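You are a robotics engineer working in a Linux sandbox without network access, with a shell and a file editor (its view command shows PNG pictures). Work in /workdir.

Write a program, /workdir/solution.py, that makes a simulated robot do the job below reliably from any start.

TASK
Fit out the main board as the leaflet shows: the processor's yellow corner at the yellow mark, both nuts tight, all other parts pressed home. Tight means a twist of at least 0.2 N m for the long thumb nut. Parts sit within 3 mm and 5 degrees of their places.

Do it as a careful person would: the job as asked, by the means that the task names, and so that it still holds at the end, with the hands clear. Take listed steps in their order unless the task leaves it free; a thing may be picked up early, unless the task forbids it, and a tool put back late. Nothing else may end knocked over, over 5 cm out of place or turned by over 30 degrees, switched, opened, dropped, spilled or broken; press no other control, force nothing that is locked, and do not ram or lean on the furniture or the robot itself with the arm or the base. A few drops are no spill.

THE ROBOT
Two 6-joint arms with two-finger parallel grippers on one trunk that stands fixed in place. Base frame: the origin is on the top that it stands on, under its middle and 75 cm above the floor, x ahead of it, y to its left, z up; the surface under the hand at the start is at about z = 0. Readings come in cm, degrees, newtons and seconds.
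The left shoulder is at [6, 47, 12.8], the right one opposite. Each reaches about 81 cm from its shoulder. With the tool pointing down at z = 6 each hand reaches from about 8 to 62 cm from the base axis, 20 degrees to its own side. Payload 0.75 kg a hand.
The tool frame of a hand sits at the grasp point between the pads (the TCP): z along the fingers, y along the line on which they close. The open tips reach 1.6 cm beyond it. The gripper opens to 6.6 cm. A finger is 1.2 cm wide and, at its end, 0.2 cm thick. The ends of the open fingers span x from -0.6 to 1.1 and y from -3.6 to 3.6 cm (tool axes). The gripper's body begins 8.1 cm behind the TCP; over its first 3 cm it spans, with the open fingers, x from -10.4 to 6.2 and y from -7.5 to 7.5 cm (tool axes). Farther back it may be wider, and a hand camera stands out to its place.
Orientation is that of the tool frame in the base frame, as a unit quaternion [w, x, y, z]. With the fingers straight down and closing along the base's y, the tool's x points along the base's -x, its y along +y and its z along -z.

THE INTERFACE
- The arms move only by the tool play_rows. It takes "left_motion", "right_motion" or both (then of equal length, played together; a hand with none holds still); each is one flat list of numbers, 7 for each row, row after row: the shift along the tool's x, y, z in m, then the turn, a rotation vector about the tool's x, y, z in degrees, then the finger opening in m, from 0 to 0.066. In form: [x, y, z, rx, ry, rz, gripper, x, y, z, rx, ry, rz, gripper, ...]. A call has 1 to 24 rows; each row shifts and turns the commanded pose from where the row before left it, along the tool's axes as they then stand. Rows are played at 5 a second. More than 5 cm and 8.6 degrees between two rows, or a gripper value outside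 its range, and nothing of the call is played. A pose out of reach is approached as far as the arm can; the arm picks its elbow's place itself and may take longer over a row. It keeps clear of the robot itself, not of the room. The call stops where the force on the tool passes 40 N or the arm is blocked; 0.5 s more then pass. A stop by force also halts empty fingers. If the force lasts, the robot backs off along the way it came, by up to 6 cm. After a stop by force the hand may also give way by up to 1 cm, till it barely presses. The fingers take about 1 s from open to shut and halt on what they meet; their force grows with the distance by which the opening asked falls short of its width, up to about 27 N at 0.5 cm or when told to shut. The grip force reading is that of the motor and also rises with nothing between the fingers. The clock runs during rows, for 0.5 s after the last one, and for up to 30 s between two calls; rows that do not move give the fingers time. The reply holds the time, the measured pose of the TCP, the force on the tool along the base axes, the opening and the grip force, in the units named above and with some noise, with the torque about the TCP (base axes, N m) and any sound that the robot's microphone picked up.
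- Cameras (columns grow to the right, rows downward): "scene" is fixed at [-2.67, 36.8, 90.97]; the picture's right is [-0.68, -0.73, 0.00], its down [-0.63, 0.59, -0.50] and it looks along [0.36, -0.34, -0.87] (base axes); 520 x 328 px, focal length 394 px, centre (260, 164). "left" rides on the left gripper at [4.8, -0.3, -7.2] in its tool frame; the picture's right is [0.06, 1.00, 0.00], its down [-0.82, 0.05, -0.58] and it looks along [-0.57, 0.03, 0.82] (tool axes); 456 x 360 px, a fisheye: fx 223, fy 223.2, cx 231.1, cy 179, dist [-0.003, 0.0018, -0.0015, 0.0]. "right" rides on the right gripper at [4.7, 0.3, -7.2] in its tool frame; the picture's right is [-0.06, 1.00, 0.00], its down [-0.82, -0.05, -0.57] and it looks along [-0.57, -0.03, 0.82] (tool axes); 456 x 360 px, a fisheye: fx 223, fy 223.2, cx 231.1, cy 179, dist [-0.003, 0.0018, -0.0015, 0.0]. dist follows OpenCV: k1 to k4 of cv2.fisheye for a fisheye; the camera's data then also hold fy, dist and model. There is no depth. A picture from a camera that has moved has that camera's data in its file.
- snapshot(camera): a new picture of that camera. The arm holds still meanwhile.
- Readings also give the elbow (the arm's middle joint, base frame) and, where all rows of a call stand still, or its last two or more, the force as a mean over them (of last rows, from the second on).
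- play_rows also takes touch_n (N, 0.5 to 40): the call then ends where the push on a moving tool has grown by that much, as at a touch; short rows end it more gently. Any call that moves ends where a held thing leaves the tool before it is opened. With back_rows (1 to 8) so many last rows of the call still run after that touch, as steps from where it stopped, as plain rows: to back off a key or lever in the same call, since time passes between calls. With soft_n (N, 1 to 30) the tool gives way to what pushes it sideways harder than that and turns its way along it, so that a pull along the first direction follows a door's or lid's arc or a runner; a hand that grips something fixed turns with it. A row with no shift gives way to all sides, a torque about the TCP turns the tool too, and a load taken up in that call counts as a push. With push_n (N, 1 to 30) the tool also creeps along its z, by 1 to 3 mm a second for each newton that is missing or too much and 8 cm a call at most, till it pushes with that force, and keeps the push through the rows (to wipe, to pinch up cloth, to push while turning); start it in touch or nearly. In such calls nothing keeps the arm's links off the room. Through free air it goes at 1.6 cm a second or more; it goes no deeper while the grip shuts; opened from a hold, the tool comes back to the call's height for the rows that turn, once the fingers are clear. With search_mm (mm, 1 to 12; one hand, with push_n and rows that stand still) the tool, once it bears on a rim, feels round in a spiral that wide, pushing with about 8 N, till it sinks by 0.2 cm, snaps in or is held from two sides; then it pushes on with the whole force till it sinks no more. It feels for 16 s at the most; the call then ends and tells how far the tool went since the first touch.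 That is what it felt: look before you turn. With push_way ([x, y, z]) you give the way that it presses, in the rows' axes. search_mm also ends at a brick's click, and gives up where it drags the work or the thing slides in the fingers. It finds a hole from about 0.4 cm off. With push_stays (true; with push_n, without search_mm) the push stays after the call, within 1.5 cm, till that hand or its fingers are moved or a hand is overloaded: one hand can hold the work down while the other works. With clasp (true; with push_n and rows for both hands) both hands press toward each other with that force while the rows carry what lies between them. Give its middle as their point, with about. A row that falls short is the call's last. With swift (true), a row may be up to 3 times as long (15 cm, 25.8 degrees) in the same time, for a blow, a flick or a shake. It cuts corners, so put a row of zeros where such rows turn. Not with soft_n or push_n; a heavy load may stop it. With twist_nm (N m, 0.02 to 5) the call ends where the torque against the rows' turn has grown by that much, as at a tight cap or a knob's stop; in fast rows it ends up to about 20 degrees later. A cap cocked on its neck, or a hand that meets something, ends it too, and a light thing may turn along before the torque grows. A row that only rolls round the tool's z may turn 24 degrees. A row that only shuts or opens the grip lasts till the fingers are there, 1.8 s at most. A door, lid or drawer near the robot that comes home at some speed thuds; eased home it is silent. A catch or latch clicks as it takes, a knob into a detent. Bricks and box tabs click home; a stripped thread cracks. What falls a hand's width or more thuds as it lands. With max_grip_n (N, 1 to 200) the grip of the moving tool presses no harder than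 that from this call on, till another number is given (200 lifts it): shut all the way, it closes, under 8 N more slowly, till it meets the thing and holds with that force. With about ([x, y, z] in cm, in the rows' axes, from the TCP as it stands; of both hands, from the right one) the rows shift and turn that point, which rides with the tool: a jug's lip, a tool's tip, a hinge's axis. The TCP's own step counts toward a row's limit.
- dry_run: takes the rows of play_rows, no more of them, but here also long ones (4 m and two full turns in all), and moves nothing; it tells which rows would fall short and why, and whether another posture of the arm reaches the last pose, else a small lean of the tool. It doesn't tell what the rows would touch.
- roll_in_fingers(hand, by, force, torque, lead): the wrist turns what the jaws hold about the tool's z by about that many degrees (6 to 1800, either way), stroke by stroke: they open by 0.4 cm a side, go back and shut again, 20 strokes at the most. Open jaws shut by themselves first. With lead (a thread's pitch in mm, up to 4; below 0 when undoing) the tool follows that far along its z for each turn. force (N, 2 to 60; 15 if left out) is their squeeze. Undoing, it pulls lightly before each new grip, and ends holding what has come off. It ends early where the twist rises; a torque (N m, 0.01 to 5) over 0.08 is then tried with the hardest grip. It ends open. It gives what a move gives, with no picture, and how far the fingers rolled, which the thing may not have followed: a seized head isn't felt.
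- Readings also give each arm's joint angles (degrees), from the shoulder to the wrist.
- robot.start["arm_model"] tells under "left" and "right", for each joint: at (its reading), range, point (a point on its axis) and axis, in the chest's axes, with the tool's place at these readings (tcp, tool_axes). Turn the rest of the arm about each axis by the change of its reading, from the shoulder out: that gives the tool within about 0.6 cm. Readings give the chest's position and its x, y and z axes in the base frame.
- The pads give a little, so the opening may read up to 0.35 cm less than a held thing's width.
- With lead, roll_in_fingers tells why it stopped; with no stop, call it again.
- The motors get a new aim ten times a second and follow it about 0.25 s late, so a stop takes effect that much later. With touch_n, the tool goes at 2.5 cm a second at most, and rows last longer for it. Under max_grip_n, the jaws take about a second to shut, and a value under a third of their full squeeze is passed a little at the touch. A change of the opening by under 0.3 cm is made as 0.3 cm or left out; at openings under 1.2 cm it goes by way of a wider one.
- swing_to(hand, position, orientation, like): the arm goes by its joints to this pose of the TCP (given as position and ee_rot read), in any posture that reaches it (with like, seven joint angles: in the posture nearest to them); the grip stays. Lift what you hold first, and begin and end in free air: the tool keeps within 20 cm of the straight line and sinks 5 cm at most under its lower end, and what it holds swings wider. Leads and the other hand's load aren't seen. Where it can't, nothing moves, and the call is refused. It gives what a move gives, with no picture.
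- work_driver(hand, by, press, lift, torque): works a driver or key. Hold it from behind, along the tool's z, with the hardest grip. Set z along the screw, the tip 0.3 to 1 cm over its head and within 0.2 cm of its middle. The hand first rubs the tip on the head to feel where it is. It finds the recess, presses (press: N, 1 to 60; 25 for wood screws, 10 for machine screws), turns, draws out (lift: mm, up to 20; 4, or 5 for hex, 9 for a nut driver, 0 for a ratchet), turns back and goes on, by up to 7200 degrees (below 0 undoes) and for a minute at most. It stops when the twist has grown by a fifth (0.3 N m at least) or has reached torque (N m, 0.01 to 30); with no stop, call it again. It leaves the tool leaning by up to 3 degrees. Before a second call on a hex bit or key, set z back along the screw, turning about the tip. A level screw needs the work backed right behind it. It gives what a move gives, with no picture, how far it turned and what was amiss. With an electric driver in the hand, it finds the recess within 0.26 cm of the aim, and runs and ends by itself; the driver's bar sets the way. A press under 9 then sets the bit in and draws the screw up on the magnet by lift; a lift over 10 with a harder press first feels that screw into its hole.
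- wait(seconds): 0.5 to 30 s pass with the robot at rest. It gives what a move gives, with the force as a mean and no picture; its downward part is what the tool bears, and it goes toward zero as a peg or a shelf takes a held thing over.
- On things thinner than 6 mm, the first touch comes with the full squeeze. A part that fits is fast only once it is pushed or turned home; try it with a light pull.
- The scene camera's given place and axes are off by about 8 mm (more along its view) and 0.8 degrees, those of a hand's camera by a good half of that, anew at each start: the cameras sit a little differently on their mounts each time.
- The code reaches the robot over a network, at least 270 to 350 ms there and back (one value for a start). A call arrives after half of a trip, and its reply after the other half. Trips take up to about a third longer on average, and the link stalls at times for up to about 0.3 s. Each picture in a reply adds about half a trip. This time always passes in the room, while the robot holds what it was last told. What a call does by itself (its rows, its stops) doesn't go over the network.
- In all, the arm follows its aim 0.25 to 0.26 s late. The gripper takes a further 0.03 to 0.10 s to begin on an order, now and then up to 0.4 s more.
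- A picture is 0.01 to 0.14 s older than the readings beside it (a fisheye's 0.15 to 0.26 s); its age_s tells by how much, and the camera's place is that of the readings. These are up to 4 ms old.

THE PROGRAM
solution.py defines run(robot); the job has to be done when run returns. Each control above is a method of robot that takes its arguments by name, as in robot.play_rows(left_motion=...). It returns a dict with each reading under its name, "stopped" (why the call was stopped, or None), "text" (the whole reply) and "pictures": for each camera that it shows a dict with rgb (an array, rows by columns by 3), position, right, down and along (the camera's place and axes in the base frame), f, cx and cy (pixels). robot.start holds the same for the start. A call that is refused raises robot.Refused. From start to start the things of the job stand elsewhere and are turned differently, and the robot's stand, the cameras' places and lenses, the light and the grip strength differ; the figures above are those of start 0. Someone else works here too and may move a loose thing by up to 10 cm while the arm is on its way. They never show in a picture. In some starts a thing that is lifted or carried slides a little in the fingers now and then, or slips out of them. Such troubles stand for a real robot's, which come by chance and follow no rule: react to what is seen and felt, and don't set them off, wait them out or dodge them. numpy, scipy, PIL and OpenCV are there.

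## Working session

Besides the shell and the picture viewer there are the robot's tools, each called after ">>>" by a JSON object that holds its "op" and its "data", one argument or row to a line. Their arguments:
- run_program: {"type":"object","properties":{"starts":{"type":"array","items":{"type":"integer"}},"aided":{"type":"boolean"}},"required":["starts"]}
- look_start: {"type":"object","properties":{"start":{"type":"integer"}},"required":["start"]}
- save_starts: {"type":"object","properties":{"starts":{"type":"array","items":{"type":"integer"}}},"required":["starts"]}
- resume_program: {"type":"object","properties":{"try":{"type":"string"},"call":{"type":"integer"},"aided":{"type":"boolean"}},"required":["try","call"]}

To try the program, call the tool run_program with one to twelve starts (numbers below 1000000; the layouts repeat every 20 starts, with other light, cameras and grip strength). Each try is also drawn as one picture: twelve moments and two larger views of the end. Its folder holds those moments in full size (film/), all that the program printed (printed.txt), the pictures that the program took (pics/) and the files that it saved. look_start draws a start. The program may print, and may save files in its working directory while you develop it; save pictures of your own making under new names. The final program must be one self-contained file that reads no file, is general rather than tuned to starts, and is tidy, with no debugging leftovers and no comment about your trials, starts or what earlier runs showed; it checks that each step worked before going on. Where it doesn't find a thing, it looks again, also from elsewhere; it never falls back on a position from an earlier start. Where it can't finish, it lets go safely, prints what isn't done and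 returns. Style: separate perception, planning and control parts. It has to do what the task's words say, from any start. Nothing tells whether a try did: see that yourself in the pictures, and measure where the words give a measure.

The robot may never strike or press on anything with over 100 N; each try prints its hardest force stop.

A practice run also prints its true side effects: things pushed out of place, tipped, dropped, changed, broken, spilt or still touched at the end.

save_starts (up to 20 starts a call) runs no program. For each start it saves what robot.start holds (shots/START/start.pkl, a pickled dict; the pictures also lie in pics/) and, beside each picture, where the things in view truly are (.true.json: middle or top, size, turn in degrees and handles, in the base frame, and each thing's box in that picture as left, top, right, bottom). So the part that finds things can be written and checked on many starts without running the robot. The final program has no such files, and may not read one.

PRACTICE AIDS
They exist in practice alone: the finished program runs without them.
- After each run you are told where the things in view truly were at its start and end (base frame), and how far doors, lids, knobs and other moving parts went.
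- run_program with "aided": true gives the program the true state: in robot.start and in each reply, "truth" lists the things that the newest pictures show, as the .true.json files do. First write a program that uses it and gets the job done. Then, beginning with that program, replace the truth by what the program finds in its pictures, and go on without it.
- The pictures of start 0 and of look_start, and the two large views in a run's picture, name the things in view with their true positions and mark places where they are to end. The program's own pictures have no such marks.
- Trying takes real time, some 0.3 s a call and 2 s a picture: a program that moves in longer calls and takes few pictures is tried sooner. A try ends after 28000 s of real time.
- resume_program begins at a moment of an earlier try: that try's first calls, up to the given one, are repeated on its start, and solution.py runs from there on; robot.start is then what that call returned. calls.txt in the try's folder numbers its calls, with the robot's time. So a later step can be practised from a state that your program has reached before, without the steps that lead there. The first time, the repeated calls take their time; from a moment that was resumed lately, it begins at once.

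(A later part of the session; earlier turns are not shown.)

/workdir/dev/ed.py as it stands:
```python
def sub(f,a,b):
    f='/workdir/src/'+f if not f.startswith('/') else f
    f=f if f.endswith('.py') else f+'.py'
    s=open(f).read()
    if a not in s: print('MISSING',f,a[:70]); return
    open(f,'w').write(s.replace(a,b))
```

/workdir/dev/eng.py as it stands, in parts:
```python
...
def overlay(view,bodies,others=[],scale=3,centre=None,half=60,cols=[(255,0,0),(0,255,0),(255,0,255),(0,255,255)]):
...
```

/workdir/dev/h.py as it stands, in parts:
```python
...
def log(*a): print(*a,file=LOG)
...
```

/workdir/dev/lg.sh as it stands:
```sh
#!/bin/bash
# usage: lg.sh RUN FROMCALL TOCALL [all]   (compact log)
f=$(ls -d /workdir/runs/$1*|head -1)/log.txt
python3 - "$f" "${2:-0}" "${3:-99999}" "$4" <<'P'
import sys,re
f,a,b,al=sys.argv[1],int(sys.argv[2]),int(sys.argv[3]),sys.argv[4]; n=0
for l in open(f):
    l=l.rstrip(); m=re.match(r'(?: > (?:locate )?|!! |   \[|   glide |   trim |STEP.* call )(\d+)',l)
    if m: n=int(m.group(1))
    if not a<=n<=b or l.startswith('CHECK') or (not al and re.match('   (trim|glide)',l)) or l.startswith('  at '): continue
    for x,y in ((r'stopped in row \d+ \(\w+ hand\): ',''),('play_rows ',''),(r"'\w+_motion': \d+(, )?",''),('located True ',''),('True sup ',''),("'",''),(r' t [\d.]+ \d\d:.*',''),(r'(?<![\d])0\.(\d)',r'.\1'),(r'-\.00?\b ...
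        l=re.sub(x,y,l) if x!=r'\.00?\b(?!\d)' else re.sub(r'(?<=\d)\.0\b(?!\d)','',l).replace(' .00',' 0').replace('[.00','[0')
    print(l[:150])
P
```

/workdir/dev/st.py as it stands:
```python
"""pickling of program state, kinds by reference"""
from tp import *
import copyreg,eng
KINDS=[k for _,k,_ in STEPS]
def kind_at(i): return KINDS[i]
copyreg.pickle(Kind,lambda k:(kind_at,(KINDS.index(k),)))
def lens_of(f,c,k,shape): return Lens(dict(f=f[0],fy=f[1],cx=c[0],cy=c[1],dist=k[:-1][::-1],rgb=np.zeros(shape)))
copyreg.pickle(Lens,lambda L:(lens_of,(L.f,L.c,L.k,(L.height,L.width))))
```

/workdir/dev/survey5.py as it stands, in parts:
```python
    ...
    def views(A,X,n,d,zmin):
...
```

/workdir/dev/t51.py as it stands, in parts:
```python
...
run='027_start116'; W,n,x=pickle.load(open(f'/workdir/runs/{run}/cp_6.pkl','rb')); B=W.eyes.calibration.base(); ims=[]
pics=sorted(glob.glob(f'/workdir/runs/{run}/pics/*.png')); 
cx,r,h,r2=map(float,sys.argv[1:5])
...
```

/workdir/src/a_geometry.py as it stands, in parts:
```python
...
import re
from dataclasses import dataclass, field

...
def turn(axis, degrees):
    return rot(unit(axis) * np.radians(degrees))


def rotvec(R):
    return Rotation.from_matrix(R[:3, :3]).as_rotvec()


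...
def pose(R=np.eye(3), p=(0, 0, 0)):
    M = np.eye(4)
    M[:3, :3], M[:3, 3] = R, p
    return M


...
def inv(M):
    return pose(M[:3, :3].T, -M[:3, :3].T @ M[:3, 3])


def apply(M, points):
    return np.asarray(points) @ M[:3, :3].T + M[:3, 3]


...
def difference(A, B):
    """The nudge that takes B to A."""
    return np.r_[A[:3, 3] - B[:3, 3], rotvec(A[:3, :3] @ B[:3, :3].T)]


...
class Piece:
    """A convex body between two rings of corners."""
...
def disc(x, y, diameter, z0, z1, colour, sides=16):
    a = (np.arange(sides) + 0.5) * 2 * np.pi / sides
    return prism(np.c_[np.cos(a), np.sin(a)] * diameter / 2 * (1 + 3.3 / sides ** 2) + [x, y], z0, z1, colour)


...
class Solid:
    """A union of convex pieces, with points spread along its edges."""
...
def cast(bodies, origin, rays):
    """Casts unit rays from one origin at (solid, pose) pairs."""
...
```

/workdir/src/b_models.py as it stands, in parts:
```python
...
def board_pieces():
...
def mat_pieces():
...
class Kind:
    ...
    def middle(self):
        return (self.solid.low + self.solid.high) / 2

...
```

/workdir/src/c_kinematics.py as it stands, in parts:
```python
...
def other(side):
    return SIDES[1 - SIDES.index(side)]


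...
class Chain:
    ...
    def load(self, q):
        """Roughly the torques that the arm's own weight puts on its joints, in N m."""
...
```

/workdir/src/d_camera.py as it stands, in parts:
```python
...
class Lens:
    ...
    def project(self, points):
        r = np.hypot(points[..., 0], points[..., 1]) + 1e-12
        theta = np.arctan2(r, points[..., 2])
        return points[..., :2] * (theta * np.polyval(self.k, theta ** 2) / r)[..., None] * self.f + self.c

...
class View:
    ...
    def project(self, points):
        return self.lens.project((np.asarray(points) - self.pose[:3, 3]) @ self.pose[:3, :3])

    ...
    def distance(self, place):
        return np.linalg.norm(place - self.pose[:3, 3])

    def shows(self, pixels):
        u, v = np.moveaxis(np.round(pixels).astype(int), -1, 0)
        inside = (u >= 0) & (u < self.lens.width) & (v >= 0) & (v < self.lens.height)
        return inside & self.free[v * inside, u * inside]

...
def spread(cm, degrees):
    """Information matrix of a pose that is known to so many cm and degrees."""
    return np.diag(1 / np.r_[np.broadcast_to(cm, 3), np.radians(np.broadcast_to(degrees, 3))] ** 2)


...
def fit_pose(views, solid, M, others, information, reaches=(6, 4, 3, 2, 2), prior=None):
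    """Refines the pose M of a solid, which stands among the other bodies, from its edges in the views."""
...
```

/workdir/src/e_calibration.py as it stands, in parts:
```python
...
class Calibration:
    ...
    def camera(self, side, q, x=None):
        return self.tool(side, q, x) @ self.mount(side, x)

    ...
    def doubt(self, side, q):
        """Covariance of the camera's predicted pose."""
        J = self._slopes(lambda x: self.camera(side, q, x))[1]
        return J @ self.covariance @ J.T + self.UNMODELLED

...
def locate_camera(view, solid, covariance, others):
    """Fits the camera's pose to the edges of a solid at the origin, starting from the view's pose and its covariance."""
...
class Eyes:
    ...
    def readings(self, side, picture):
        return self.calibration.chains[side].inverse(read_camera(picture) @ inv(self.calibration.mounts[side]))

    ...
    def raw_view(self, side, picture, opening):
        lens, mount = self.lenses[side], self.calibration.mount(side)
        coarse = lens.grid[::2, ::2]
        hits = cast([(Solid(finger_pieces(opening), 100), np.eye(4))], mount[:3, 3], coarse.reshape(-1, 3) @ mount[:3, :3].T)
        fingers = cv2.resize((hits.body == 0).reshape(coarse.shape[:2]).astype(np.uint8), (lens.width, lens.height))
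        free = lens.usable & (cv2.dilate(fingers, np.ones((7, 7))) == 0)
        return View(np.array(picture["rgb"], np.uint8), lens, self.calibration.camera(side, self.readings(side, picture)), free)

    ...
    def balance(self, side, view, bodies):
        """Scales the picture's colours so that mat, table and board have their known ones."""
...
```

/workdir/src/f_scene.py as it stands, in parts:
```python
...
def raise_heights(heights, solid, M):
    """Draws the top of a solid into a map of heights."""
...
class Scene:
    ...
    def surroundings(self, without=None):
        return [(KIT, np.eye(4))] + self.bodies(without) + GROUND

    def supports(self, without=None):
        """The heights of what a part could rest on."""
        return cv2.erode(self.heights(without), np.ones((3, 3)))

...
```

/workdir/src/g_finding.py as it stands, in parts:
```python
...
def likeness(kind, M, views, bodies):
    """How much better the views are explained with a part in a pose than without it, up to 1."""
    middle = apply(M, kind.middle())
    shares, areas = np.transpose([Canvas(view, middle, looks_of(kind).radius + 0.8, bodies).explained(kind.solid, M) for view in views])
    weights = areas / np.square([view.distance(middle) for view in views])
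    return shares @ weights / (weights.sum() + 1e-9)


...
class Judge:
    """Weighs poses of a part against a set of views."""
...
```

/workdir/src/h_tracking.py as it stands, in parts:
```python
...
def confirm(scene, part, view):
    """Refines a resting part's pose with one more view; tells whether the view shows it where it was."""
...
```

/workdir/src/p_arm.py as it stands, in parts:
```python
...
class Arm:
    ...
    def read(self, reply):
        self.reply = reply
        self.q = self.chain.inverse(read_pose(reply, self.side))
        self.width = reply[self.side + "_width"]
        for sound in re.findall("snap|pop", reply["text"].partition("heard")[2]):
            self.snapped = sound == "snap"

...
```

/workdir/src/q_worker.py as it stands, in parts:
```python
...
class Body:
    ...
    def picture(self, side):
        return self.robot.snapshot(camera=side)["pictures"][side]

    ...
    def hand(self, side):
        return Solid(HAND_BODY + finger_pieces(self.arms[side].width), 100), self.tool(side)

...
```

View /workdir/v/a.png

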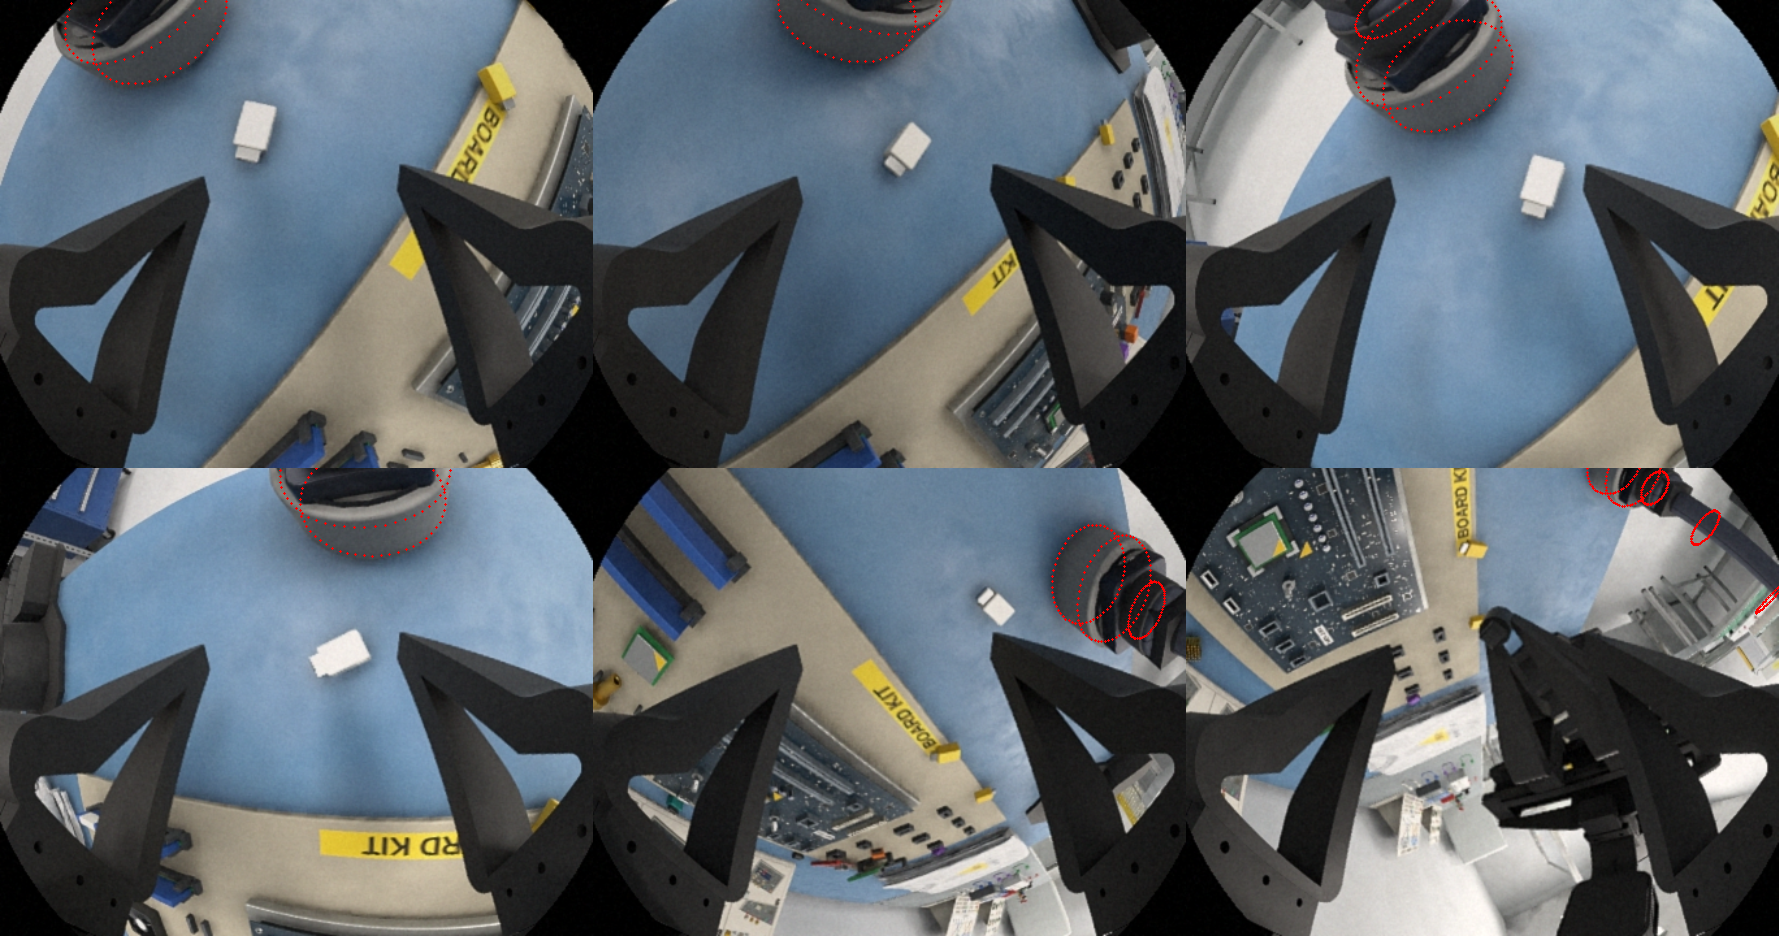

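```bash
cd /workdir/dev; cp -r ../src /tmp/src_backup_1830; cat ed.py; sed -n 60,186p ../src/a_geometry.py; ls /tmp/found_*; ls ../runs/02[457]*/cp_[0s].pkl | wc -l
```

```text
def sub(f,a,b):
    f='/workdir/src/'+f if not f.startswith('/') else f
    f=f if f.endswith('.py') else f+'.py'
    s=open(f).read()
    if a not in s: print('MISSING',f,a[:70]); return
    open(f,'w').write(s.replace(a,b))


def apply(M, points):
    return np.asarray(points) @ M[:3, :3].T + M[:3, 3]


def nudge(M, d):
    """Pose M shifted by d[:3] and turned about its own origin by d[3:], in world axes."""
    return pose(rot(d[3:]) @ M[:3, :3], M[:3, 3] + d[:3])


def difference(A, B):
    """The nudge that takes B to A."""
    return np.r_[A[:3, 3] - B[:3, 3], rotvec(A[:3, :3] @ B[:3, :3].T)]


def blend(A, B, s):
    return nudge(A, s * difference(B, A))


class Piece:
    """A convex body between two rings of corners."""

    def __init__(self, low, high, colour):
        low, high = np.asarray(low, float), np.asarray(high, float)
        n = len(low)
        nxt = np.roll(np.arange(n), -1)
        self.colour = np.array(colour, float)
        self.corners = np.vstack([low, high])
        self.centre = self.corners.mean(0)
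        self.radius = np.linalg.norm(self.corners - self.centre, axis=1).max()
        sides = np.cross(high[nxt] - low, high - low[nxt])
        caps = [np.cross(r - r[0], r[nxt] - r[0]).sum(0) for r in (low, high)]
        normals = unit(np.vstack([sides, caps]))
        on = np.vstack([(low + high + low[nxt] + high[nxt]) / 4, low.mean(0), high.mean(0)])
        self.normals = normals * np.sign(((on - self.centre) * normals).sum(1))[:, None]
        self.offsets = (on * self.normals).sum(1)
        self.round = n > 8
        self.edges = [edge for i in range(n) for edge in (
            (i, nxt[i], i, n, False), (n + i, n + nxt[i], i, n + 1, False), (i, n + i, i, (i - 1) % n, self.round))]


def prism(outline, z0, z1, colour):
    outline = np.asarray(outline, float)
    return Piece(np.c_[outline, np.full(len(outline), z0)], np.c_[outline, np.full(len(outline), z1)], colour)


def box(x, y, length, width, z0, z1, colour):
    corners = np.array([[-1, -1], [1, -1], [1, 1], [-1, 1]]) * [length / 2, width / 2] + [x, y]
    return prism(corners, z0, z1, colour)


def disc(x, y, diameter, z0, z1, colour, sides=16):
    a = (np.arange(sides) + 0.5) * 2 * np.pi / sides
    return prism(np.c_[np.cos(a), np.sin(a)] * diameter / 2 * (1 + 3.3 / sides ** 2) + [x, y], z0, z1, colour)


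def frame(x, y, length, width, wall, z0, z1, colour):
    """Four walls round a pocket; length and width are the outer ones."""
    return [box(x + s * (length - wall) / 2, y, wall, width, z0, z1, colour) for s in (-1, 1)] + \
           [box(x, y + s * (width - wall) / 2, length, wall, z0, z1, colour) for s in (-1, 1)]


class Solid:
    """A union of convex pieces, with points spread along its edges."""

    def __init__(self, pieces, spacing=0.15):
        self.pieces = pieces
        self.corners = np.vstack([p.corners for p in pieces])
        self.low, self.high = self.corners.min(0), self.corners.max(0)
        self.centres = np.array([p.centre for p in pieces])
        self.radii = np.array([p.radius for p in pieces])
        self.radius = np.linalg.norm(self.corners, axis=1).max()
        rows, first = [], 0
        for piece in pieces:
            for i, j, a, b, smooth in piece.edges:
                count = max(1, round(np.linalg.norm(piece.corners[i] - piece.corners[j]) / spacing))
                rows += [(first + i, first + j, (k + 0.5) / count, smooth, *piece.normals[a], *piece.normals[b])
                         for k in range(count)]
            first += len(piece.corners)
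        rows = np.array(rows)
        self.ends, self.share, self.smooth = rows[:, :2].astype(int), rows[:, 2:3], rows[:, 3] > 0
        self.flanks = rows[:, 4:].reshape(-1, 2, 3)
        start, end = self.corners[self.ends[:, 0]], self.corners[self.ends[:, 1]]
        self.points, self.tangents = start + self.share * (end - start), unit(end - start)

    def clearance(self, points, reach=3.0):
        """Roughly how far each point (own axes) is from the solid, up to reach; below 0 inside."""
        gap = np.full(len(points), reach)
        low, high = points.min(0) - reach, points.max(0) + reach
        for piece in self.pieces:
            if (piece.corners.max(0) > low).all() and (piece.corners.min(0) < high).all():
                gap = np.minimum(gap, (points @ piece.normals.T - piece.offsets).max(1))
        return gap


@dataclass
class Hits:
    """What rays meet first: distance, index of the body, its colour, the face's normal and a number for the face."""
    depth: np.ndarray
    body: np.ndarray
    colour: np.ndarray
    normal: np.ndarray
    face: np.ndarray


def cast(bodies, origin, rays):
    """Casts unit rays from one origin at (solid, pose) pairs."""
    n = len(rays)
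    hits = Hits(np.full(n, 1e3), np.full(n, -1), np.full((n, 3), 255.0), np.zeros((n, 3)), np.full(n, -1))
    for index, (solid, M) in enumerate(bodies):
        o, v = apply(inv(M), origin), rays @ M[:3, :3]
        towards = solid.centres - o
        cone = np.sqrt(np.maximum((towards ** 2).sum(1) - solid.radii ** 2, 0))
        near = towards @ v.T >= np.where(cone > 0, cone, -1e3)[:, None]
        for k in np.flatnonzero(near.any(1)):
            piece, chosen = solid.pieces[k], np.flatnonzero(near[k])
            slope = piece.normals @ v[chosen].T
            t = (piece.offsets - piece.normals @ o)[:, None] / np.where(np.abs(slope) < 1e-9, 1e-9, slope)
            entry = np.where(slope <= -1e-9, t, -1e3)
            enter = entry.max(0)
            ok = (enter > 0) & (enter < np.where(slope > -1e-9, t, 1e3).min(0)) & (enter < hits.depth[chosen])
            side, chosen = entry[:, ok].argmax(0), chosen[ok]
            hits.depth[chosen], hits.body[chosen], hits.colour[chosen] = enter[ok], index, piece.colour
            hits.normal[chosen] = piece.normals[side] @ M[:3, :3].T
            hits.face[chosen] = (index * 256 + k) * 32 + side
    return hits
/tmp/found_1.pkl
/tmp/found_10.pkl
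/tmp/found_100.pkl
/tmp/found_104.pkl
/tmp/found_105.pkl
/tmp/found_106.pkl
/tmp/found_108.pkl
/tmp/found_109.pkl
/tmp/found_111.pkl
/tmp/found_113.pkl
/tmp/found_114.pkl
/tmp/found_115.pkl
/tmp/found_116.pkl
/tmp/found_117.pkl
/tmp/found_12.pkl
/tmp/found_2.pkl
/tmp/found_3.pkl
/tmp/found_7.pkl
24
```

```bash
cd /workdir/dev; python3 - <<'E'
from ed import sub
sub('b_models','''KIT = Solid(board_pieces() + mat_pieces(), 0.3)
STANDS = Solid([disc(3, 0, 15, 0, 8, BLACK), disc(3, 0, 7, 0, 60, BLACK)] + [disc(6, y, 20, 0, 16, BLACK) for y in (-47, 47)], 100)
''','''def kit_with(mat):
    """The whole kit, with its mat at a pose."""
    return Solid(BOARD.pieces + [Piece(*np.split(apply(mat, piece.corners), 2), piece.colour) for piece in mat_pieces()], 0.3)


BOARD = Solid(board_pieces(), 0.3)
KIT = kit_with(np.eye(4))
STANDS = Solid([disc(0, 0, 10.4, 0, 5, BLACK), disc(0, 0, 9, 0, 11, BLACK), disc(0, 0, 6, 0, 60, BLACK)]
               + [disc(6, y, 20, 0, 16, BLACK) for y in (-47, 47)], 100)
''')
sub('b_models',"The world frame is the kit's: its origin lies on the table under the middle of\n# the board,","The world frame is the board's: its origin lies on the table under the board's\n# middle,")
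sub('f_scene','''        self.floor = raise_heights(np.zeros(CELLS, np.float32), KIT, np.eye(4))
''','''        self.mat, self.kit = np.eye(4), KIT
        self.floor = raise_heights(np.zeros(CELLS, np.float32), KIT, np.eye(4))
''')
sub('f_scene','''        return [(KIT, np.eye(4))] + self.bodies(without) + GROUND
''','''        return [(self.kit, np.eye(4))] + self.bodies(without) + GROUND

    def slide(self, D):
        """Moves everything by D but the board and what stands on it."""
        self.mat = D @ self.mat
        self.kit = kit_with(self.mat)
        self.floor = raise_heights(np.zeros(CELLS, np.float32), self.kit, np.eye(4))
        for part in self.parts:
            if part.pose is not None and (np.abs(part.middle()[:2]) > BOARD.high[:2]).any():
                part.pose, part.views = D @ part.pose, [replace(view, pose=D @ view.pose) for view in part.views]
''')
sub('f_scene','''        """Wherever a wide patch of ground is not known to be open, something is taken to stand: steep in front, sheer at its sides."""
        closed = cv2.morphologyEx((~self.open_ground).astype(np.uint8), cv2.MORPH_OPEN, np.ones((19, 19)))
        inward = cv2.distanceTransform(np.repeat(closed, 8, axis=1), cv2.DIST_L2, 5)[:, 4::8] * 5 * CELL
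        return cv2.resize(np.minimum(1.8 * inward, 26), CELLS[::-1])
''','''        """Wherever a wide patch of ground is not known to be open, something is taken to stand.

        Before the mat that is the leaflet's stand, steep in front and sheer at its sides; beyond the mat's ends it is a heap."""
        closed = cv2.morphologyEx((~self.open_ground).astype(np.uint8), cv2.MORPH_OPEN, np.ones((19, 19)))
        stand = 1.8 * cv2.distanceTransform(np.repeat(closed, 8, axis=1), cv2.DIST_L2, 5)[:, 4::8] * 5 * CELL
        heap = closed * np.minimum(3.5 + cv2.distanceTransform(closed, cv2.DIST_L2, 5) * 5 * CELL, 14)
        beyond = np.abs(CORNER[1] + CELL * np.arange(2, CELLS[1], 5)) > 37
        return cv2.resize(np.where(beyond, heap, np.minimum(stand, 26)), CELLS[::-1])
''')
sub('g_finding',"[(KIT, np.eye(4))] + scene.bodies() + GROUND","scene.surroundings()")
sub('e_calibration','''    def _slopes(self, predict):''','''    def slide(self, D):
        """Moves the robot by D, with all that it has seen."""
        self.stand = D @ self.stand
        self.records = [(side, q, M if q is None else D @ M, W) for side, q, M, W in self.records]

    def _slopes(self, predict):''')
sub('e_calibration','''    def develop(self, side, picture, opening, bodies, learn=True):
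        """The view that a picture gives; bodies are the parts that may hide the kit."""''','''    def board_shift(self, side, picture, opening, bodies):
        """How the board has been pushed about on its mat, if a picture shows that it has."""
        view = self.raw_view(side, picture, opening)
        if view.distance(BOARD_TOP * Z) > 24:
            return None
        stay, move = (fit_pose([view], BOARD, np.eye(4), bodies + GROUND, spread([cm, cm, 0.02], [0.05, 0.05, 4 * cm]), reaches)
                      for cm, reaches in ((0.003, (2,)), (0.2, (10, 8, 6, 4, 3, 2, 2))))
        if move.count > 250 and move.support > max(stay.support + 0.12, 0.5):
            return pose(turn(Z, np.degrees(rotvec(move.pose)[2])), move.pose[:3, 3] * [1, 1, 0])
        return None

    def develop(self, side, picture, opening, kit, bodies, learn=True):
        """The view that a picture gives; bodies are the parts that may hide the kit."""''')
sub('e_calibration',"fit = locate_camera(view, KIT, calibration.doubt(side, q), bodies + GROUND)","fit = locate_camera(view, kit, calibration.doubt(side, q), bodies + GROUND)")
sub('e_calibration',"self.balance(side, view, bodies)","self.balance(side, view, [(kit, np.eye(4))] + bodies + GROUND)")
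sub('e_calibration',"hits = cast([(KIT, np.eye(4))] + bodies + GROUND, view.pose[:3, 3], rays)","hits = cast(bodies, view.pose[:3, 3], rays)")
sub('q_worker','''        return self.eyes.develop(side, self.picture(side), self.arms[side].width, self.scene.bodies() + [self.hand(other(side))])
''','''        picture, width = self.picture(side), self.arms[side].width
        moved = self.eyes.board_shift(side, picture, width, self.scene.bodies() + [self.hand(other(side))])
        if moved is not None:
            self.scene.slide(inv(moved))
            self.eyes.calibration.slide(inv(moved))
        return self.eyes.develop(side, picture, width, self.scene.kit, self.scene.bodies() + [self.hand(other(side))])
''')
sub('q_worker','self.eyes.develop("left", picture, arm.width, [])','self.eyes.develop("left", picture, arm.width, KIT, [])')
sub('q_worker',"view = self.eyes.develop(side, picture, arm.width, self.scene.bodies())","view = self.eyes.develop(side, picture, arm.width, self.scene.kit, self.scene.bodies())")
sub('q_worker',"taken.append((side, picture, arm.width, self.scene.bodies(), not view.located))","taken.append((side, picture, arm.width, self.scene.kit, self.scene.bodies(), not view.located))")
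E
head -22 ../src/a_geometry.py | grep import; sed -i 's/from dataclasses import dataclass, field/from dataclasses import dataclass, field, replace/' ../src/a_geometry.py
cat > t52.py <<'E'
import os,sys; os.chdir('/tmp'); sys.path.insert(0,'/workdir/dev')
from h import *
import glob,json
run=sys.argv[1]; cps=sorted((int(m.group(2)),int(m.group(1))) for l in open(f'/workdir/runs/{run}/log.txt') if (m:=re.match(r'CHECKPOINT (\d+) call (\d+)',l)))
cur=None; out=[]; t0=time.process_time(); N=0
for f in sorted(glob.glob(f'/workdir/runs/{run}/data/*.pkl')):
    n=int(os.path.basename(f)[:4])
    if not int(sys.argv[2])<=n<=int(sys.argv[3]): continue
    k=[s for c,s in cps if c<=n][-1]
    if k!=cur: W=pickle.load(open(f'/workdir/runs/{run}/cp_{k}.pkl','rb'))[0]; cur=k
    D=pickle.load(open(f,'rb')); v=D['view']; v=v[0] if isinstance(v,list) else v
    if v.distance(3*Z)>24: continue
    # model pose from the raw picture
    best=None
    for g in glob.glob(f'/workdir/runs/{run}/pics/*.png') if 'IDX' not in globals() else []:
        if 'scene' in g: continue
        globals().setdefault('TMP',{})[cv2.imread(g)[100:110,200:210,::-1].tobytes()]=g
    IDX=TMP; g=IDX[np.ascontiguousarray(v.rgb[100:110,200:210]).tobytes()]; side='left' if 'left' in g else 'right'
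    P=json.load(open(g[:-4]+'.json')); P['rgb']=v.rgb
    view=replace(v,pose=W.eyes.calibration.camera(side,W.eyes.readings(side,P)),gain=np.ones(3,np.float32))
    bodies=[(p.kind.solid,M) for p,M in zip(W.scene.parts,D['poses']) if M is not None]
    stay,move=(fit_pose([view],BOARD,np.eye(4),bodies+GROUND,spread([cm,cm,0.02],[0.05,0.05,4*cm]),r) for cm,r in ((0.003,(2,)),(0.2,(10,8,6,4,3,2,2))))
    d=difference(move.pose,np.eye(4)); N+=1
    out.append(f"{n}{side[0]} n{move.count} {stay.support:.2f}>{move.support:.2f} [{d[0]:.2f} {d[1]:.2f} {np.degrees(d[5]):.1f}]".replace('0.','.'))
print(' | '.join(out))
E
python3 t52.py 027_start10 480 980 | cut -c1-4500
```

```text
import contextlib
import functools
import itertools
import re
from dataclasses import dataclass, field
import cv2
import numpy as np
from scipy.spatial import ConvexHull
from scipy.spatial.transform import Rotation
484l n1741 .67>.67 [.02 -.00 -.0] | 506l n344 .35>.54 [-.04 .06 .2] | 513l n330 .34>.56 [-.02 .08 .2] | 524l n158 .24>.33 [.07 .18 .1] | 530l n173 .24>.33 [.09 .15 .1] | 533l n291 .31>.46 [-.03 .07 .2] | 543l n271 .28>.38 [-.02 .05 .2] | 555l n1053 .39>.44 [.07 .17 .3] | 561l n1 .00>.00 [.00 .00 .0] | 567l n0 .00>.00 [.00 .00 .0] | 587l n1274 .72>.73 [.02 .00 -.0] | 591l n923 .79>.79 [.03 -.01 .0] | 594l n1308 .73>.74 [.01 -.01 -.0] | 602l n1330 .73>.72 [-.01 -.01 -.1] | 625r n596 .55>.61 [.07 -.01 -.1] | 632r n566 .60>.64 [.03 -.04 -.1] | 635r n937 .59>.62 [.05 .02 -.1] | 638l n90 .24>.27 [-.00 .04 .1] | 644l n96 .24>.24 [-.02 .02 .1] | 655l n323 .38>.35 [.03 -.04 .2] | 661l n324 .30>.34 [.08 -.07 .2] | 663l n921 .73>.73 [.01 -.01 -.1] | 671l n818 .74>.75 [.01 .01 -.1] | 715l n788 .48>.70 [-.08 .09 -.5] | 752r n789 .44>.55 [-.08 .07 -.3] | 759r n702 .36>.52 [-.12 .08 -.3] | 761r n776 .43>.59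 [-.09 .07 -.4] | 766r n721 .37>.55 [-.14 .06 -.4] | 768r n855 .42>.57 [-.10 .07 -.4] | 775r n522 .08>.54 [-.09 .17 -.5] | 783r n448 .08>.53 [-.10 .18 -.4] | 785r n476 .06>.51 [-.07 .19 -.5] | 793r n450 .07>.60 [-.13 .17 -.5] | 799r n821 .29>.70 [-.16 .03 -.9] | 806r n450 .18>.51 [-.42 .14 -.9] | 812r n304 .08>.38 [-.38 .17 -.8] | 831r n689 .06>.64 [-.16 .07 -1.1] | 837r n646 .11>.62 [-.21 .05 -1.1] | 839r n678 .19>.65 [-.25 -.01 -1.6] | 847r n664 .23>.29 [.22 -.03 -1.4] | 849r n690 .20>.64 [-.24 -.03 -1.6] | 856r n631 .23>.57 [-.30 -.03 -1.6] | 864r n540 .22>.30 [.16 -.06 -1.2] | 866r n586 .23>.58 [-.28 -.03 -1.6] | 871r n542 .23>.30 [.16 -.05 -1.3] | 873r n584 .21>.59 [-.26 -.02 -1.5] | 877r n673 .28>.61 [-.20 -.18 -1.8] | 881r n1194 .17>.67 [-.40 -.05 -1.5] | 888r n1107 .16>.73 [-.41 -.03 -1.5] | 890r n1177 .16>.68 [-.38 -.04 -1.5] | 897r n1100 .15>.71 [-.40 -.05 -1.5] | 899r n1186 .17>.68 [-.38 -.06 -1.5] | 922r n649 .20>.63 [-.25 -.03 -1.7] | 928r n709 .22>.63 [-.30 -.02 -1.5] | 930r n661 .20>.63 [-.28 -.04 -1.6] | 935r n666 .23>.26 [.22 -.08 -1.6] | 937r n697 .21>.65 [-.26 -.04 -1.6] | 944r n626 .21>.61 [-.27 -.04 -1.5] | 951r n670 .22>.59 [-.30 -.03 -1.6] | 959r n568 .25>.26 [.05 .04 -.6] | 961r n656 .23>.60 [-.29 -.04 -1.6] | 969r n527 .20>.29 [.20 -.04 -1.1]
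```

```bash
cd /workdir/dev; cat > wz.py <<'E'
import sys,glob,re,collections
R=collections.defaultdict(lambda:collections.defaultdict(list))
G={1:'beep',2:'cool',3:'mod',4:'mod',5:'mod',6:'plug',7:'plug',8:'plug',9:'sink',10:'nut',11:'nut',12:'fan',13:'mem',14:'mem',15:'card',16:'card'}
for pat in sys.argv[1:]:
 for d in sorted(glob.glob(f'/workdir/runs/{pat}*')):
  try: L=open(d+'/log.txt').read().split('\n')
  except: continue
  step=None; cur=None
  def flush():
    global cur
    if cur: R[G[cur[0]]]['S' if cur[2] else 'F' if len(cur[1])>1 else 'N'].append('>'.join('%d'%round(100*z) for z in cur[1])+(f'({cur[3]*100:.0f})' if cur[3]>.25 else ''))
    cur=None
  for l in L:
    if m:=re.match(r'STEP (\d+)',l): flush(); step=int(m.group(1))
    if step is None: continue
    if l.startswith('   wriggled to'):
        flush(); v=[float(x) for x in l.split('[')[1].split()[:3]]; cur=[step,[v[2]],l.endswith('True'),(v[0]**2+v[1]**2)**.5]
    if l.startswith('   bore') and cur and '|' in l:
        cur[1].append(float(l.split('[')[1].split()[2])); cur[2]=l.endswith('True')
  flush()
for k in R:
    for o in 'SFN': print(k,o,' '.join(R[k][o])[:420]) if R[k][o] else 0
E
python3 wz.py 02[1-7]
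```

```text
beep S 38>36>2 38>0 43>0 40>39>31>-31 39>31>0 39>37>2 45>40>4 49>36>-19 48>-1 53>54>53>-28 42>10 41>33>-1 43>28>27>-4 31>2 58>58>52>-4 41>38>4
beep F 51>51>50 47>45>44 60>64>35>-36 -13>-13>-16>-52(40) -29>-51>-40>-46(57) -25>-27>-37>-47(64) -11>-38>-16>-48(42) -28>-46>-41>-38(65) -28>-37>-35>-62(54) -18>-41>-42>-39(60) -25>-47>-48>-61(55) 30>27>26>27(27) 41>35>33>33 52>44>43>47 50>31>18>19 16>11>2>-18(44) 50>46>47>43 41>42>44>43(25) 54>55>53>48
beep N 66 67 60 60(43) 67 110(52) 46(41) 45 65 65 52 72(31) 94(39) 65 61 50 59 60 68 58 55 53 75(25) 65(33) 66 72 69 67 65(26) 70 82(65) 63 68 77 65
cool S 55>42>12 51>19 41>5 56>6 52>9 52>11 48>35>7 58>13 48>13 40>9 46>37>4 53>14 42>37>5 51>8
mod S 45>27>-5 43>38>3 33>34>-1 46>25>-11 45>34>-1 41>0 37>29>-3 51>11 57>59>3 48>28>-8 24>20>13>-16 43>5 50>50>-4 39>41>4>-26 37>33>0 50>48>-11 48>44>-5 36>28>-5 46>30>-9 37>-2 47>31>-4 50>10 35>35>5 58>60>55>4 29>26>-13 55>52>-2 42>32>-2 57>75>3 48>36>-5 47>45>-6 50>50>-5 54>51>-6 46>5
mod F 46>43>19 44>32>14>-5 49>49>46>44 12>11>20>10(48) 10>10>9>8(25) 9>11>13>12
mod N 59 61 82 66 77 61
plug S 48>42>4 51>41>6 52>8 46>43>13 47>41>5 45>38>-12 44>45>3 60>8 42>39>7 49>15 35>3 45>43>8 17 43>10 51>15 57>13 48>36>-11 51>32>-7 52>44>11 59>44>4
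plug F 56>56>58 27>25>22>22 -12>-1>7>4(43) -82>-49>-53>-71(35)
plug N 70 61(31) 75 62 77 72 75(37) 60 74(41) 63 61
sink F 104>19 60>1 61>1 90>58 68>6 65>4
nut N 52 70 65 65 53 100 104 55 49 101 107 94 90 88 109 102 101 43(48) 70 67 65 60 57
fan S 11>33>23>0 22>19>43>-7(32) 10>16>-2
mem S 16>-14 54>58>57>-7(36) 30>24>-13 38>3 50>37>1 44>34>0
mem F 39>33>22>12 45>37>24>22 35>28>23>10
card S 39>-6 37>5 18>-4 20>16>-11 50>38>11
card F 5>-12>-37>-38(38) 16>-1>-13>-15 -15>-16>-16>-19(39) 30>29>29>28 29>27>24>-4(39) -1>-5>0>-18(28) 47>47>12>12 -1>-15>-17>-16(56)
card N 50 53
```

```bash
cd /workdir; sed -n '/^def likeness/,/^def [a-z_]*(/p' src/g_finding.py | head -50; sed -n '/^@dataclass/,$p' src/g_finding.py | sed -n '/class Sighting/,$p'
```

```text
def likeness(kind, M, views, bodies):
    """How much better the views are explained with a part in a pose than without it, up to 1."""
    middle = apply(M, kind.middle())
    shares, areas = np.transpose([Canvas(view, middle, looks_of(kind).radius + 0.8, bodies).explained(kind.solid, M) for view in views])
    weights = areas / np.square([view.distance(middle) for view in views])
    return shares @ weights / (weights.sum() + 1e-9)


@dataclass
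class Sighting:
    """A pose that a part may have, and how well its edges and its looks bear it out, each up to 1.

    lead: by how much it beats the poses that it could be mistaken for."""
    kind: Kind
    pose: np.ndarray
    edges: float = 0.0
    likeness: float = 0.0
    resting: bool = False
    lead: float = 0.0

    def middle(self):
        return apply(self.pose, self.kind.middle())

    def merit(self):
        return self.edges + self.likeness + 0.05 * self.resting

    def clear(self):
        return self.merit() > 1.1 and self.lead > 0.1


def settled(kind, M, heights):
class Sighting:
    """A pose that a part may have, and how well its edges and its looks bear it out, each up to 1.

    lead: by how much it beats the poses that it could be mistaken for."""
    kind: Kind
    pose: np.ndarray
    edges: float = 0.0
    likeness: float = 0.0
    resting: bool = False
    lead: float = 0.0

    def middle(self):
        return apply(self.pose, self.kind.middle())

    def merit(self):
        return self.edges + self.likeness + 0.05 * self.resting

    def clear(self):
        return self.merit() > 1.1 and self.lead > 0.1


def settled(kind, M, heights):
    """The nearest pose in which the part rests on the level ground under it, and the information that resting gives."""
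    up, ups = M[2, :3], all_rests(kind)[:, 2]
    free = [Z]
    if kind.rolls():
        ups[:, :2] = np.linalg.norm(ups[:, :2], axis=1, keepdims=True) * unit(up[:2])
        free += [unit(M[:3, 2] * [1, 1, 0])] if abs(up[2]) < 0.9 else []
    R, middle = between(M[:3, :3] @ ups[(ups @ up).argmax()], Z) @ M[:3, :3], apply(M, kind.middle())
    outline = looks_of(kind).outline @ R.T + middle
    middle[2] += np.median(heights[cell_of(outline)]) - outline[:, 2].min()
    information = spread([0.3, 0.3, 0.03], 0.7)
    information[3:, 3:] *= np.eye(3) - 0.995 * np.transpose(free) @ free
    return pose(R, middle - R @ kind.middle()), information


def rivals(kind, M):
    """The other poses in which the bulk of the part would take up the same room."""
    bulk = max(kind.solid.pieces, key=lambda piece: np.ptp(piece.corners, axis=0).prod())
    size = np.ptp(bulk.corners, axis=0)
    R = SQUARE_TURNS[(np.abs(np.abs(SQUARE_TURNS) @ size - size) < 0.25).all(1)]
    return [M @ pose(R[k], bulk.centre - R[k] @ bulk.centre) for k in distinct(kind, R, np.argsort(-np.trace(R, 0, 1, 2)), 8, 25)[1:]]


class Judge:
    """Weighs poses of a part against a set of views."""

    def __init__(self, kind, views, bodies, heights):
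        self.kind, self.views, self.bodies, self.heights = kind, views, bodies, heights

    def refine(self, M, information, reaches):
        """Fits a pose to the edges; one that floats or sinks into its ground is worth less."""
        fit = fit_pose(self.views, self.kind.solid, M, self.bodies, spread(0.3, 8) if information is None else information, reaches)
        outline = apply(fit.pose, looks_of(self.kind).outline + self.kind.middle())
        gaps = outline[:, 2] - self.heights[cell_of(outline)]
        worth = 0.5 if np.quantile(gaps, 0.1) < -0.3 else 0.8 if gaps.min() > 0.6 else 1
        return Sighting(self.kind, fit.pose, worth * fit.match, resting=information is not None)

    def ranked(self, poses, reaches, least=0.0):
        """What the poses lead to, left free or made to rest, the best first."""
        found = [self.refine(*start, reaches) for M in poses for start in ((M, None), settled(self.kind, M, self.heights))]
        found = sorted(found, key=lambda sighting: -sighting.edges)
        found = [sighting for sighting in found[:5] if sighting.edges >= max(found[0].edges - 0.2, least)]
        for sighting in found:
            sighting.likeness = likeness(self.kind, sighting.pose, self.views[:3], self.bodies)
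        return sorted(found, key=lambda sighting: -sighting.merit())

    def best(self, poses, trust=0.0):
        """The best sighting that some rough poses lead to, or None. A rival has to be better by more than trust."""
        found = self.ranked(poses, (5, 4, 3, 2, 2)) if self.views else []
        if not found or found[0].merit() < 0.5:
            return found[0] if found else None
        found += self.ranked([sighting.pose for sighting in found[:2]], (4, 3, 2, 2))
        best = max(found, key=Sighting.merit)
        found += self.ranked(rivals(self.kind, best.pose), (5, 4, 3, 2, 2), best.edges - 0.35)
        best = max(found, key=lambda sighting: sighting.merit() + trust * (sighting is best))
        best.lead = best.merit() + trust - max([s.merit() for s in found if self.kind.askew(s.pose, best.pose) > 50] + [0])
        return best


def sight(kind, place, views, bodies, heights, rng):
    """The best sighting of a kind of part near a place, or None."""
    views = best_views(views, place, 5)
    packed = [shift(p) @ pose(turn(Z, a)) for p in kind.packed if np.linalg.norm(p + kind.middle() - place) < 0.1
              for a in range(0, 360 // min(kind.turns, 4), 90 if kind is PROCESSOR else 180)]
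    return Judge(kind, views, bodies, heights).best(packed or (views and rough_poses(kind, Patches(kind, place, views, bodies), heights, rng)))


def overlaps(sighting, bodies):
    inner = 0.8 * (sighting.kind.solid.points - sighting.kind.middle()) + sighting.kind.middle()
    return any((solid.clearance(apply(inv(M) @ sighting.pose, inner)) < 0).mean() > 0.15 for solid, M in bodies)


def sightings(scene, part, chart, views, rng):
    """Sightings of a part: at its hints, at the places made for it, and where the chart shows its colour."""
    kind, known = part.kind, scene.bodies()
    bodies, heights = scene.surroundings(), scene.supports()
    for M in part.hints.values():
        yield Judge(kind, best_views(views, apply(M, kind.middle()), 5), bodies, heights).best([M])
    for place in itertools.chain([p + kind.middle() for p in kind.packed], chart.places(kind, known, 5)):
        yield sight(kind, place, views, bodies, heights, rng)


def find_parts(scene, parts, views, rng, least=0.75):
    """Places those of the parts that the views show with the least merit; big ones first, as they hide others.

    For the rest, it notes where to look closer."""
    missing = sorted(parts, key=lambda part: -looks_of(part.kind).areas.mean())
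    chart = Chart(scene, views, list({part.kind: None for part in missing}))
    for part in missing:
        best, top = None, 0.4
        for found in filter(None, sightings(scene, part, chart, views, rng)):
            merit = found.merit() * 0.75 ** sum(np.linalg.norm(ghost - found.middle()) < 0.7 for ghost in part.ghosts)
            if merit > top and not overlaps(found, scene.bodies()):
                best, top = found, merit
            if top > 1.25 and best.clear():
                break
        if best:
            part.place = best.middle()
        if top > least:
            part.pose, part.views = best.pose, best_views(views, part.place, 4)
            part.sure = best.clear() and sum(view.distance(part.place) < 32 for view in part.views) > 1
            part.alarms *= "last" in part.hints and np.linalg.norm(part.hints["last"][:3, 3] - part.pose[:3, 3]) < 0.5
```

```bash
cd /workdir/dev; bash lg.sh 027_start0 250 345 | grep -v "wr[<>]\|bore" | head -40; cat > t53.py <<'E'
import os,sys; os.chdir('/tmp'); sys.path.insert(0,'/workdir/dev')
from h import *
import glob,json
run='027_start0'; W=pickle.load(open(f'/workdir/runs/{run}/cp_8.pkl','rb'))[0]; W.scene.mat,W.scene.kit=np.eye(4),KIT
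p=[p for p in W.scene.parts if p.kind is YELLOW_PLUG and p.step is None][0]; M=p.pose
D=pickle.load(open(sorted(glob.glob(f'/workdir/runs/{run}/data/*confirm.pkl'))[-1],'rb')); v=D['view']; bodies=W.scene.surroundings(p)
fit=fit_pose([v],p.kind.solid,M,bodies,spread(0.1,2.5),(6,4,3,2)); print(fit.match,likeness(p.kind,fit.pose,[v],bodies),p.middle(),p.pose[2,:3],[t for t in (D['truth']['things'] if isinstance(D['truth'],dict) else D['truth']) if 'yellow' in t['name']])
ims=[overlay(v,[(p.kind.solid,fit.pose)],bodies,2,p.middle(),75)]; views=[]
for g in sorted(glob.glob(f'/workdir/runs/{run}/pics/*.png')):
    if 'scene' in g: continue
    P=json.load(open(g[:-4]+'.json')); P['rgb']=np.ascontiguousarray(cv2.imread(g)[...,::-1]); side='left' if 'left' in g else 'right'
    u=W.eyes.raw_view(side,P,6.6)
    if u.distance(p.middle())<20 and u.shows(u.project(p.middle())) and int(os.path.basename(g)[:3])>370 and len(views)<4: views.append(W.eyes.develop(side,P,6.6,KIT,W.scene.bodies(),False))
for n in (2,4):
    s=Judge(p.kind,views[:n],bodies,W.scene.supports(p)).best([M]); print(n,s.edges,s.likeness,s.lead,s.middle())
ims+=[overlay(u,[(p.kind.solid,s.pose)],bodies,2,p.middle(),75) for u in views]
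cv2.imwrite('/workdir/v/a.png',np.hstack([cv2.resize(i,(300,300)) for i in ims])[...,::-1])
E
python3 t53.py | cut -c1-700
```

```text
STEP 7 first yellow plug call 250
 > 250 pick l w3 t15 c5
 confirm ok [.02 .02 .01 | .1 -.2 .5] T[-.04 .05 .01] yaw -133/-98 tilt 90/90
 closed [.01 .09 -.16 | .1 .1 -.3] then [.04 .02 -.03 | .0 -.1 .0]
 held1 True m 1.50 [-.02 -.02 -.01 | -.2 -.7 0] w 3.00 T[0 .02 -.11] yaw -133/-104 tilt 88/89
 > 259 stage l w3 t16 c4.8 @-9,22 up[1, .0, .0]
 held1 False m 1.22 1.53 [.31 .01 -.37 | -.2 -5.9 .1] w 3.00 T[.06 -.06 -.15] yaw 135/114 tilt 88/90
 > 261 inspect
 fingers .35 n 130 [-.12 -.12 -.18 | .0 -.2 .0]
 held2 True m .90 1.01 [.30 -.08 -.57 | -1.5 -73.9 .4] w 3.00 T[-.05 .32 .05] yaw -171/177 tilt 138/138
 > 265 stage l w3 t1 c4.6 @-14,20 up[.0, 1, .0]
 held1 False m 1.21 1.49 [-.29 .03 .99 | 1.4 32 -.4] w 3.00 T[.14 .07 .35] yaw 0/-0 tilt 90/90
 > 269 inspect
 fingers .47 n 172 [.03 -.03 .05 | .0 .1 -.2]
 held2 True m 1.03 1.41 [.33 .08 .67 | .5 72 .5] w 3.00 T[.13 .11 .04] yaw -8/79 tilt 39/41
 > 273 stage l w3 t18 c4.9 @-9,22 up[1, .0, .0]
 held1 False m 1.31 1.53 [.12 .03 -.30 | .2 -10 -.1] w 3.00 T[.01 .09 .08] yaw 136/-156 tilt 88/90
 > 276 inspect
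 fingers .43 n 110 [-.15 .08 .11 | 0 0 .0]
 held2 True m 1.05 1.29 [-.13 -.07 -.07 | -.8 2 -1.4] w 3.00 T[.08 .12 -.09] yaw -171/117 tilt 137/137
 > 280 stage l w3 t16 c5.1 @-9,22 up[1, .0, .0]
 held1 False m 1.12 1.51 [.29 .09 -.33 | .8 -10.3 .9] w 3.00 T[.06 -.05 .05] yaw 135/-64 tilt 90/90
 > 283 inspect
 fingers .25 n 153 [-.07 -.11 -.21 | .1 0 .1]
 held2 True m 1.30 1.30 [.03 -.03 -.02 | -.2 1.3 -.2] w 3.00 T[.08 .05 0] yaw -172/109 tilt 139/139
 > 287 stage l w3 t14 c5.3 @-9,22 up[1, .0, .0]
 held1 False m .96 1.47 [-.32 .07 .64 | 1.3 24.8 .3] w 2.98 T[-.04 -.05 .11] yaw 135/22 tilt 90/90
 > 290 inspect
 fingers .33 n 149 [-.03 -.02 .16 | .0 .0 -.1]
 held2 True m 1.30 1.37 [-.01 -.02 -.01 | -.1 .6 -.1] w 2.98 T[-.01 .07 -.01] yaw -177/113 tilt 132/132
 > 294 stage l w3 t14 c5.3 @-9,22 up[1, .0, .0]
 held1 True m .96 1.46 [.07 0 .05 | 0 -.5 .0] w 2.98 T[-.15 -.09 .06] yaw 135/106 tilt 90/90
 confirm ok [0 .04 .19 | -9.8 -3.3 -1.4] T[-.06 -.03 .22] yaw 134/108 tilt 90/95
 > 303 pick l w1.7 t50lo c2.4
 confirm ok [.05 -.01 -.30 | 8 3.6 .4] T[-.03 -.03 0] yaw 134/78 tilt 90/92
 > 305 pick l w1.7 t47lo c2.1
 confirm ok [.01 -.01 -.05 | 1.6 .1 .3] T[-.02 -.03 -.02] yaw 134/33 tilt 90/91
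 closed [.01 -.02 -.03 | .0 .1 0] then [-.03 -.02 0 | -.3 .2 .1]
 held1 True m 1.62 [-.01 .01 -.01 | 0 -.2 .2] w 1.60 T[-.11 .03 -.05] yaw 135/63 tilt 90/91
 > 313 seat l w1.7 t45 c1.5
0.662873626864377 0.13995210048474346 [-15.449   1.983   1.383] [-1.     0.005  0.004] [{'name': 'yellow loopback plug', 'centre': [45.6, -1.5, 4.7], 'size': [1.7, 1.2, 3.1], 'yaw': 90.0, 'tilt': 0, 'foot_top_z': [3.1, 6.2]}, {'name': 'yellow loopback plug', 'centre': [22.1, 5.0, 1.4], 'size': [1.7, 1.2, 3.1], 'yaw': 77.0, 'tilt': 90, 'foot_top_z': [0.8, 2.0]}]
2 0.6033029228290764 0.3807984482739073 0.2438237207816092 [-15.471   1.977   1.381]
4 0.5830242855221505 0.3025639645141409 0.2463027192818804 [-15.473   1.985   1.391]
```

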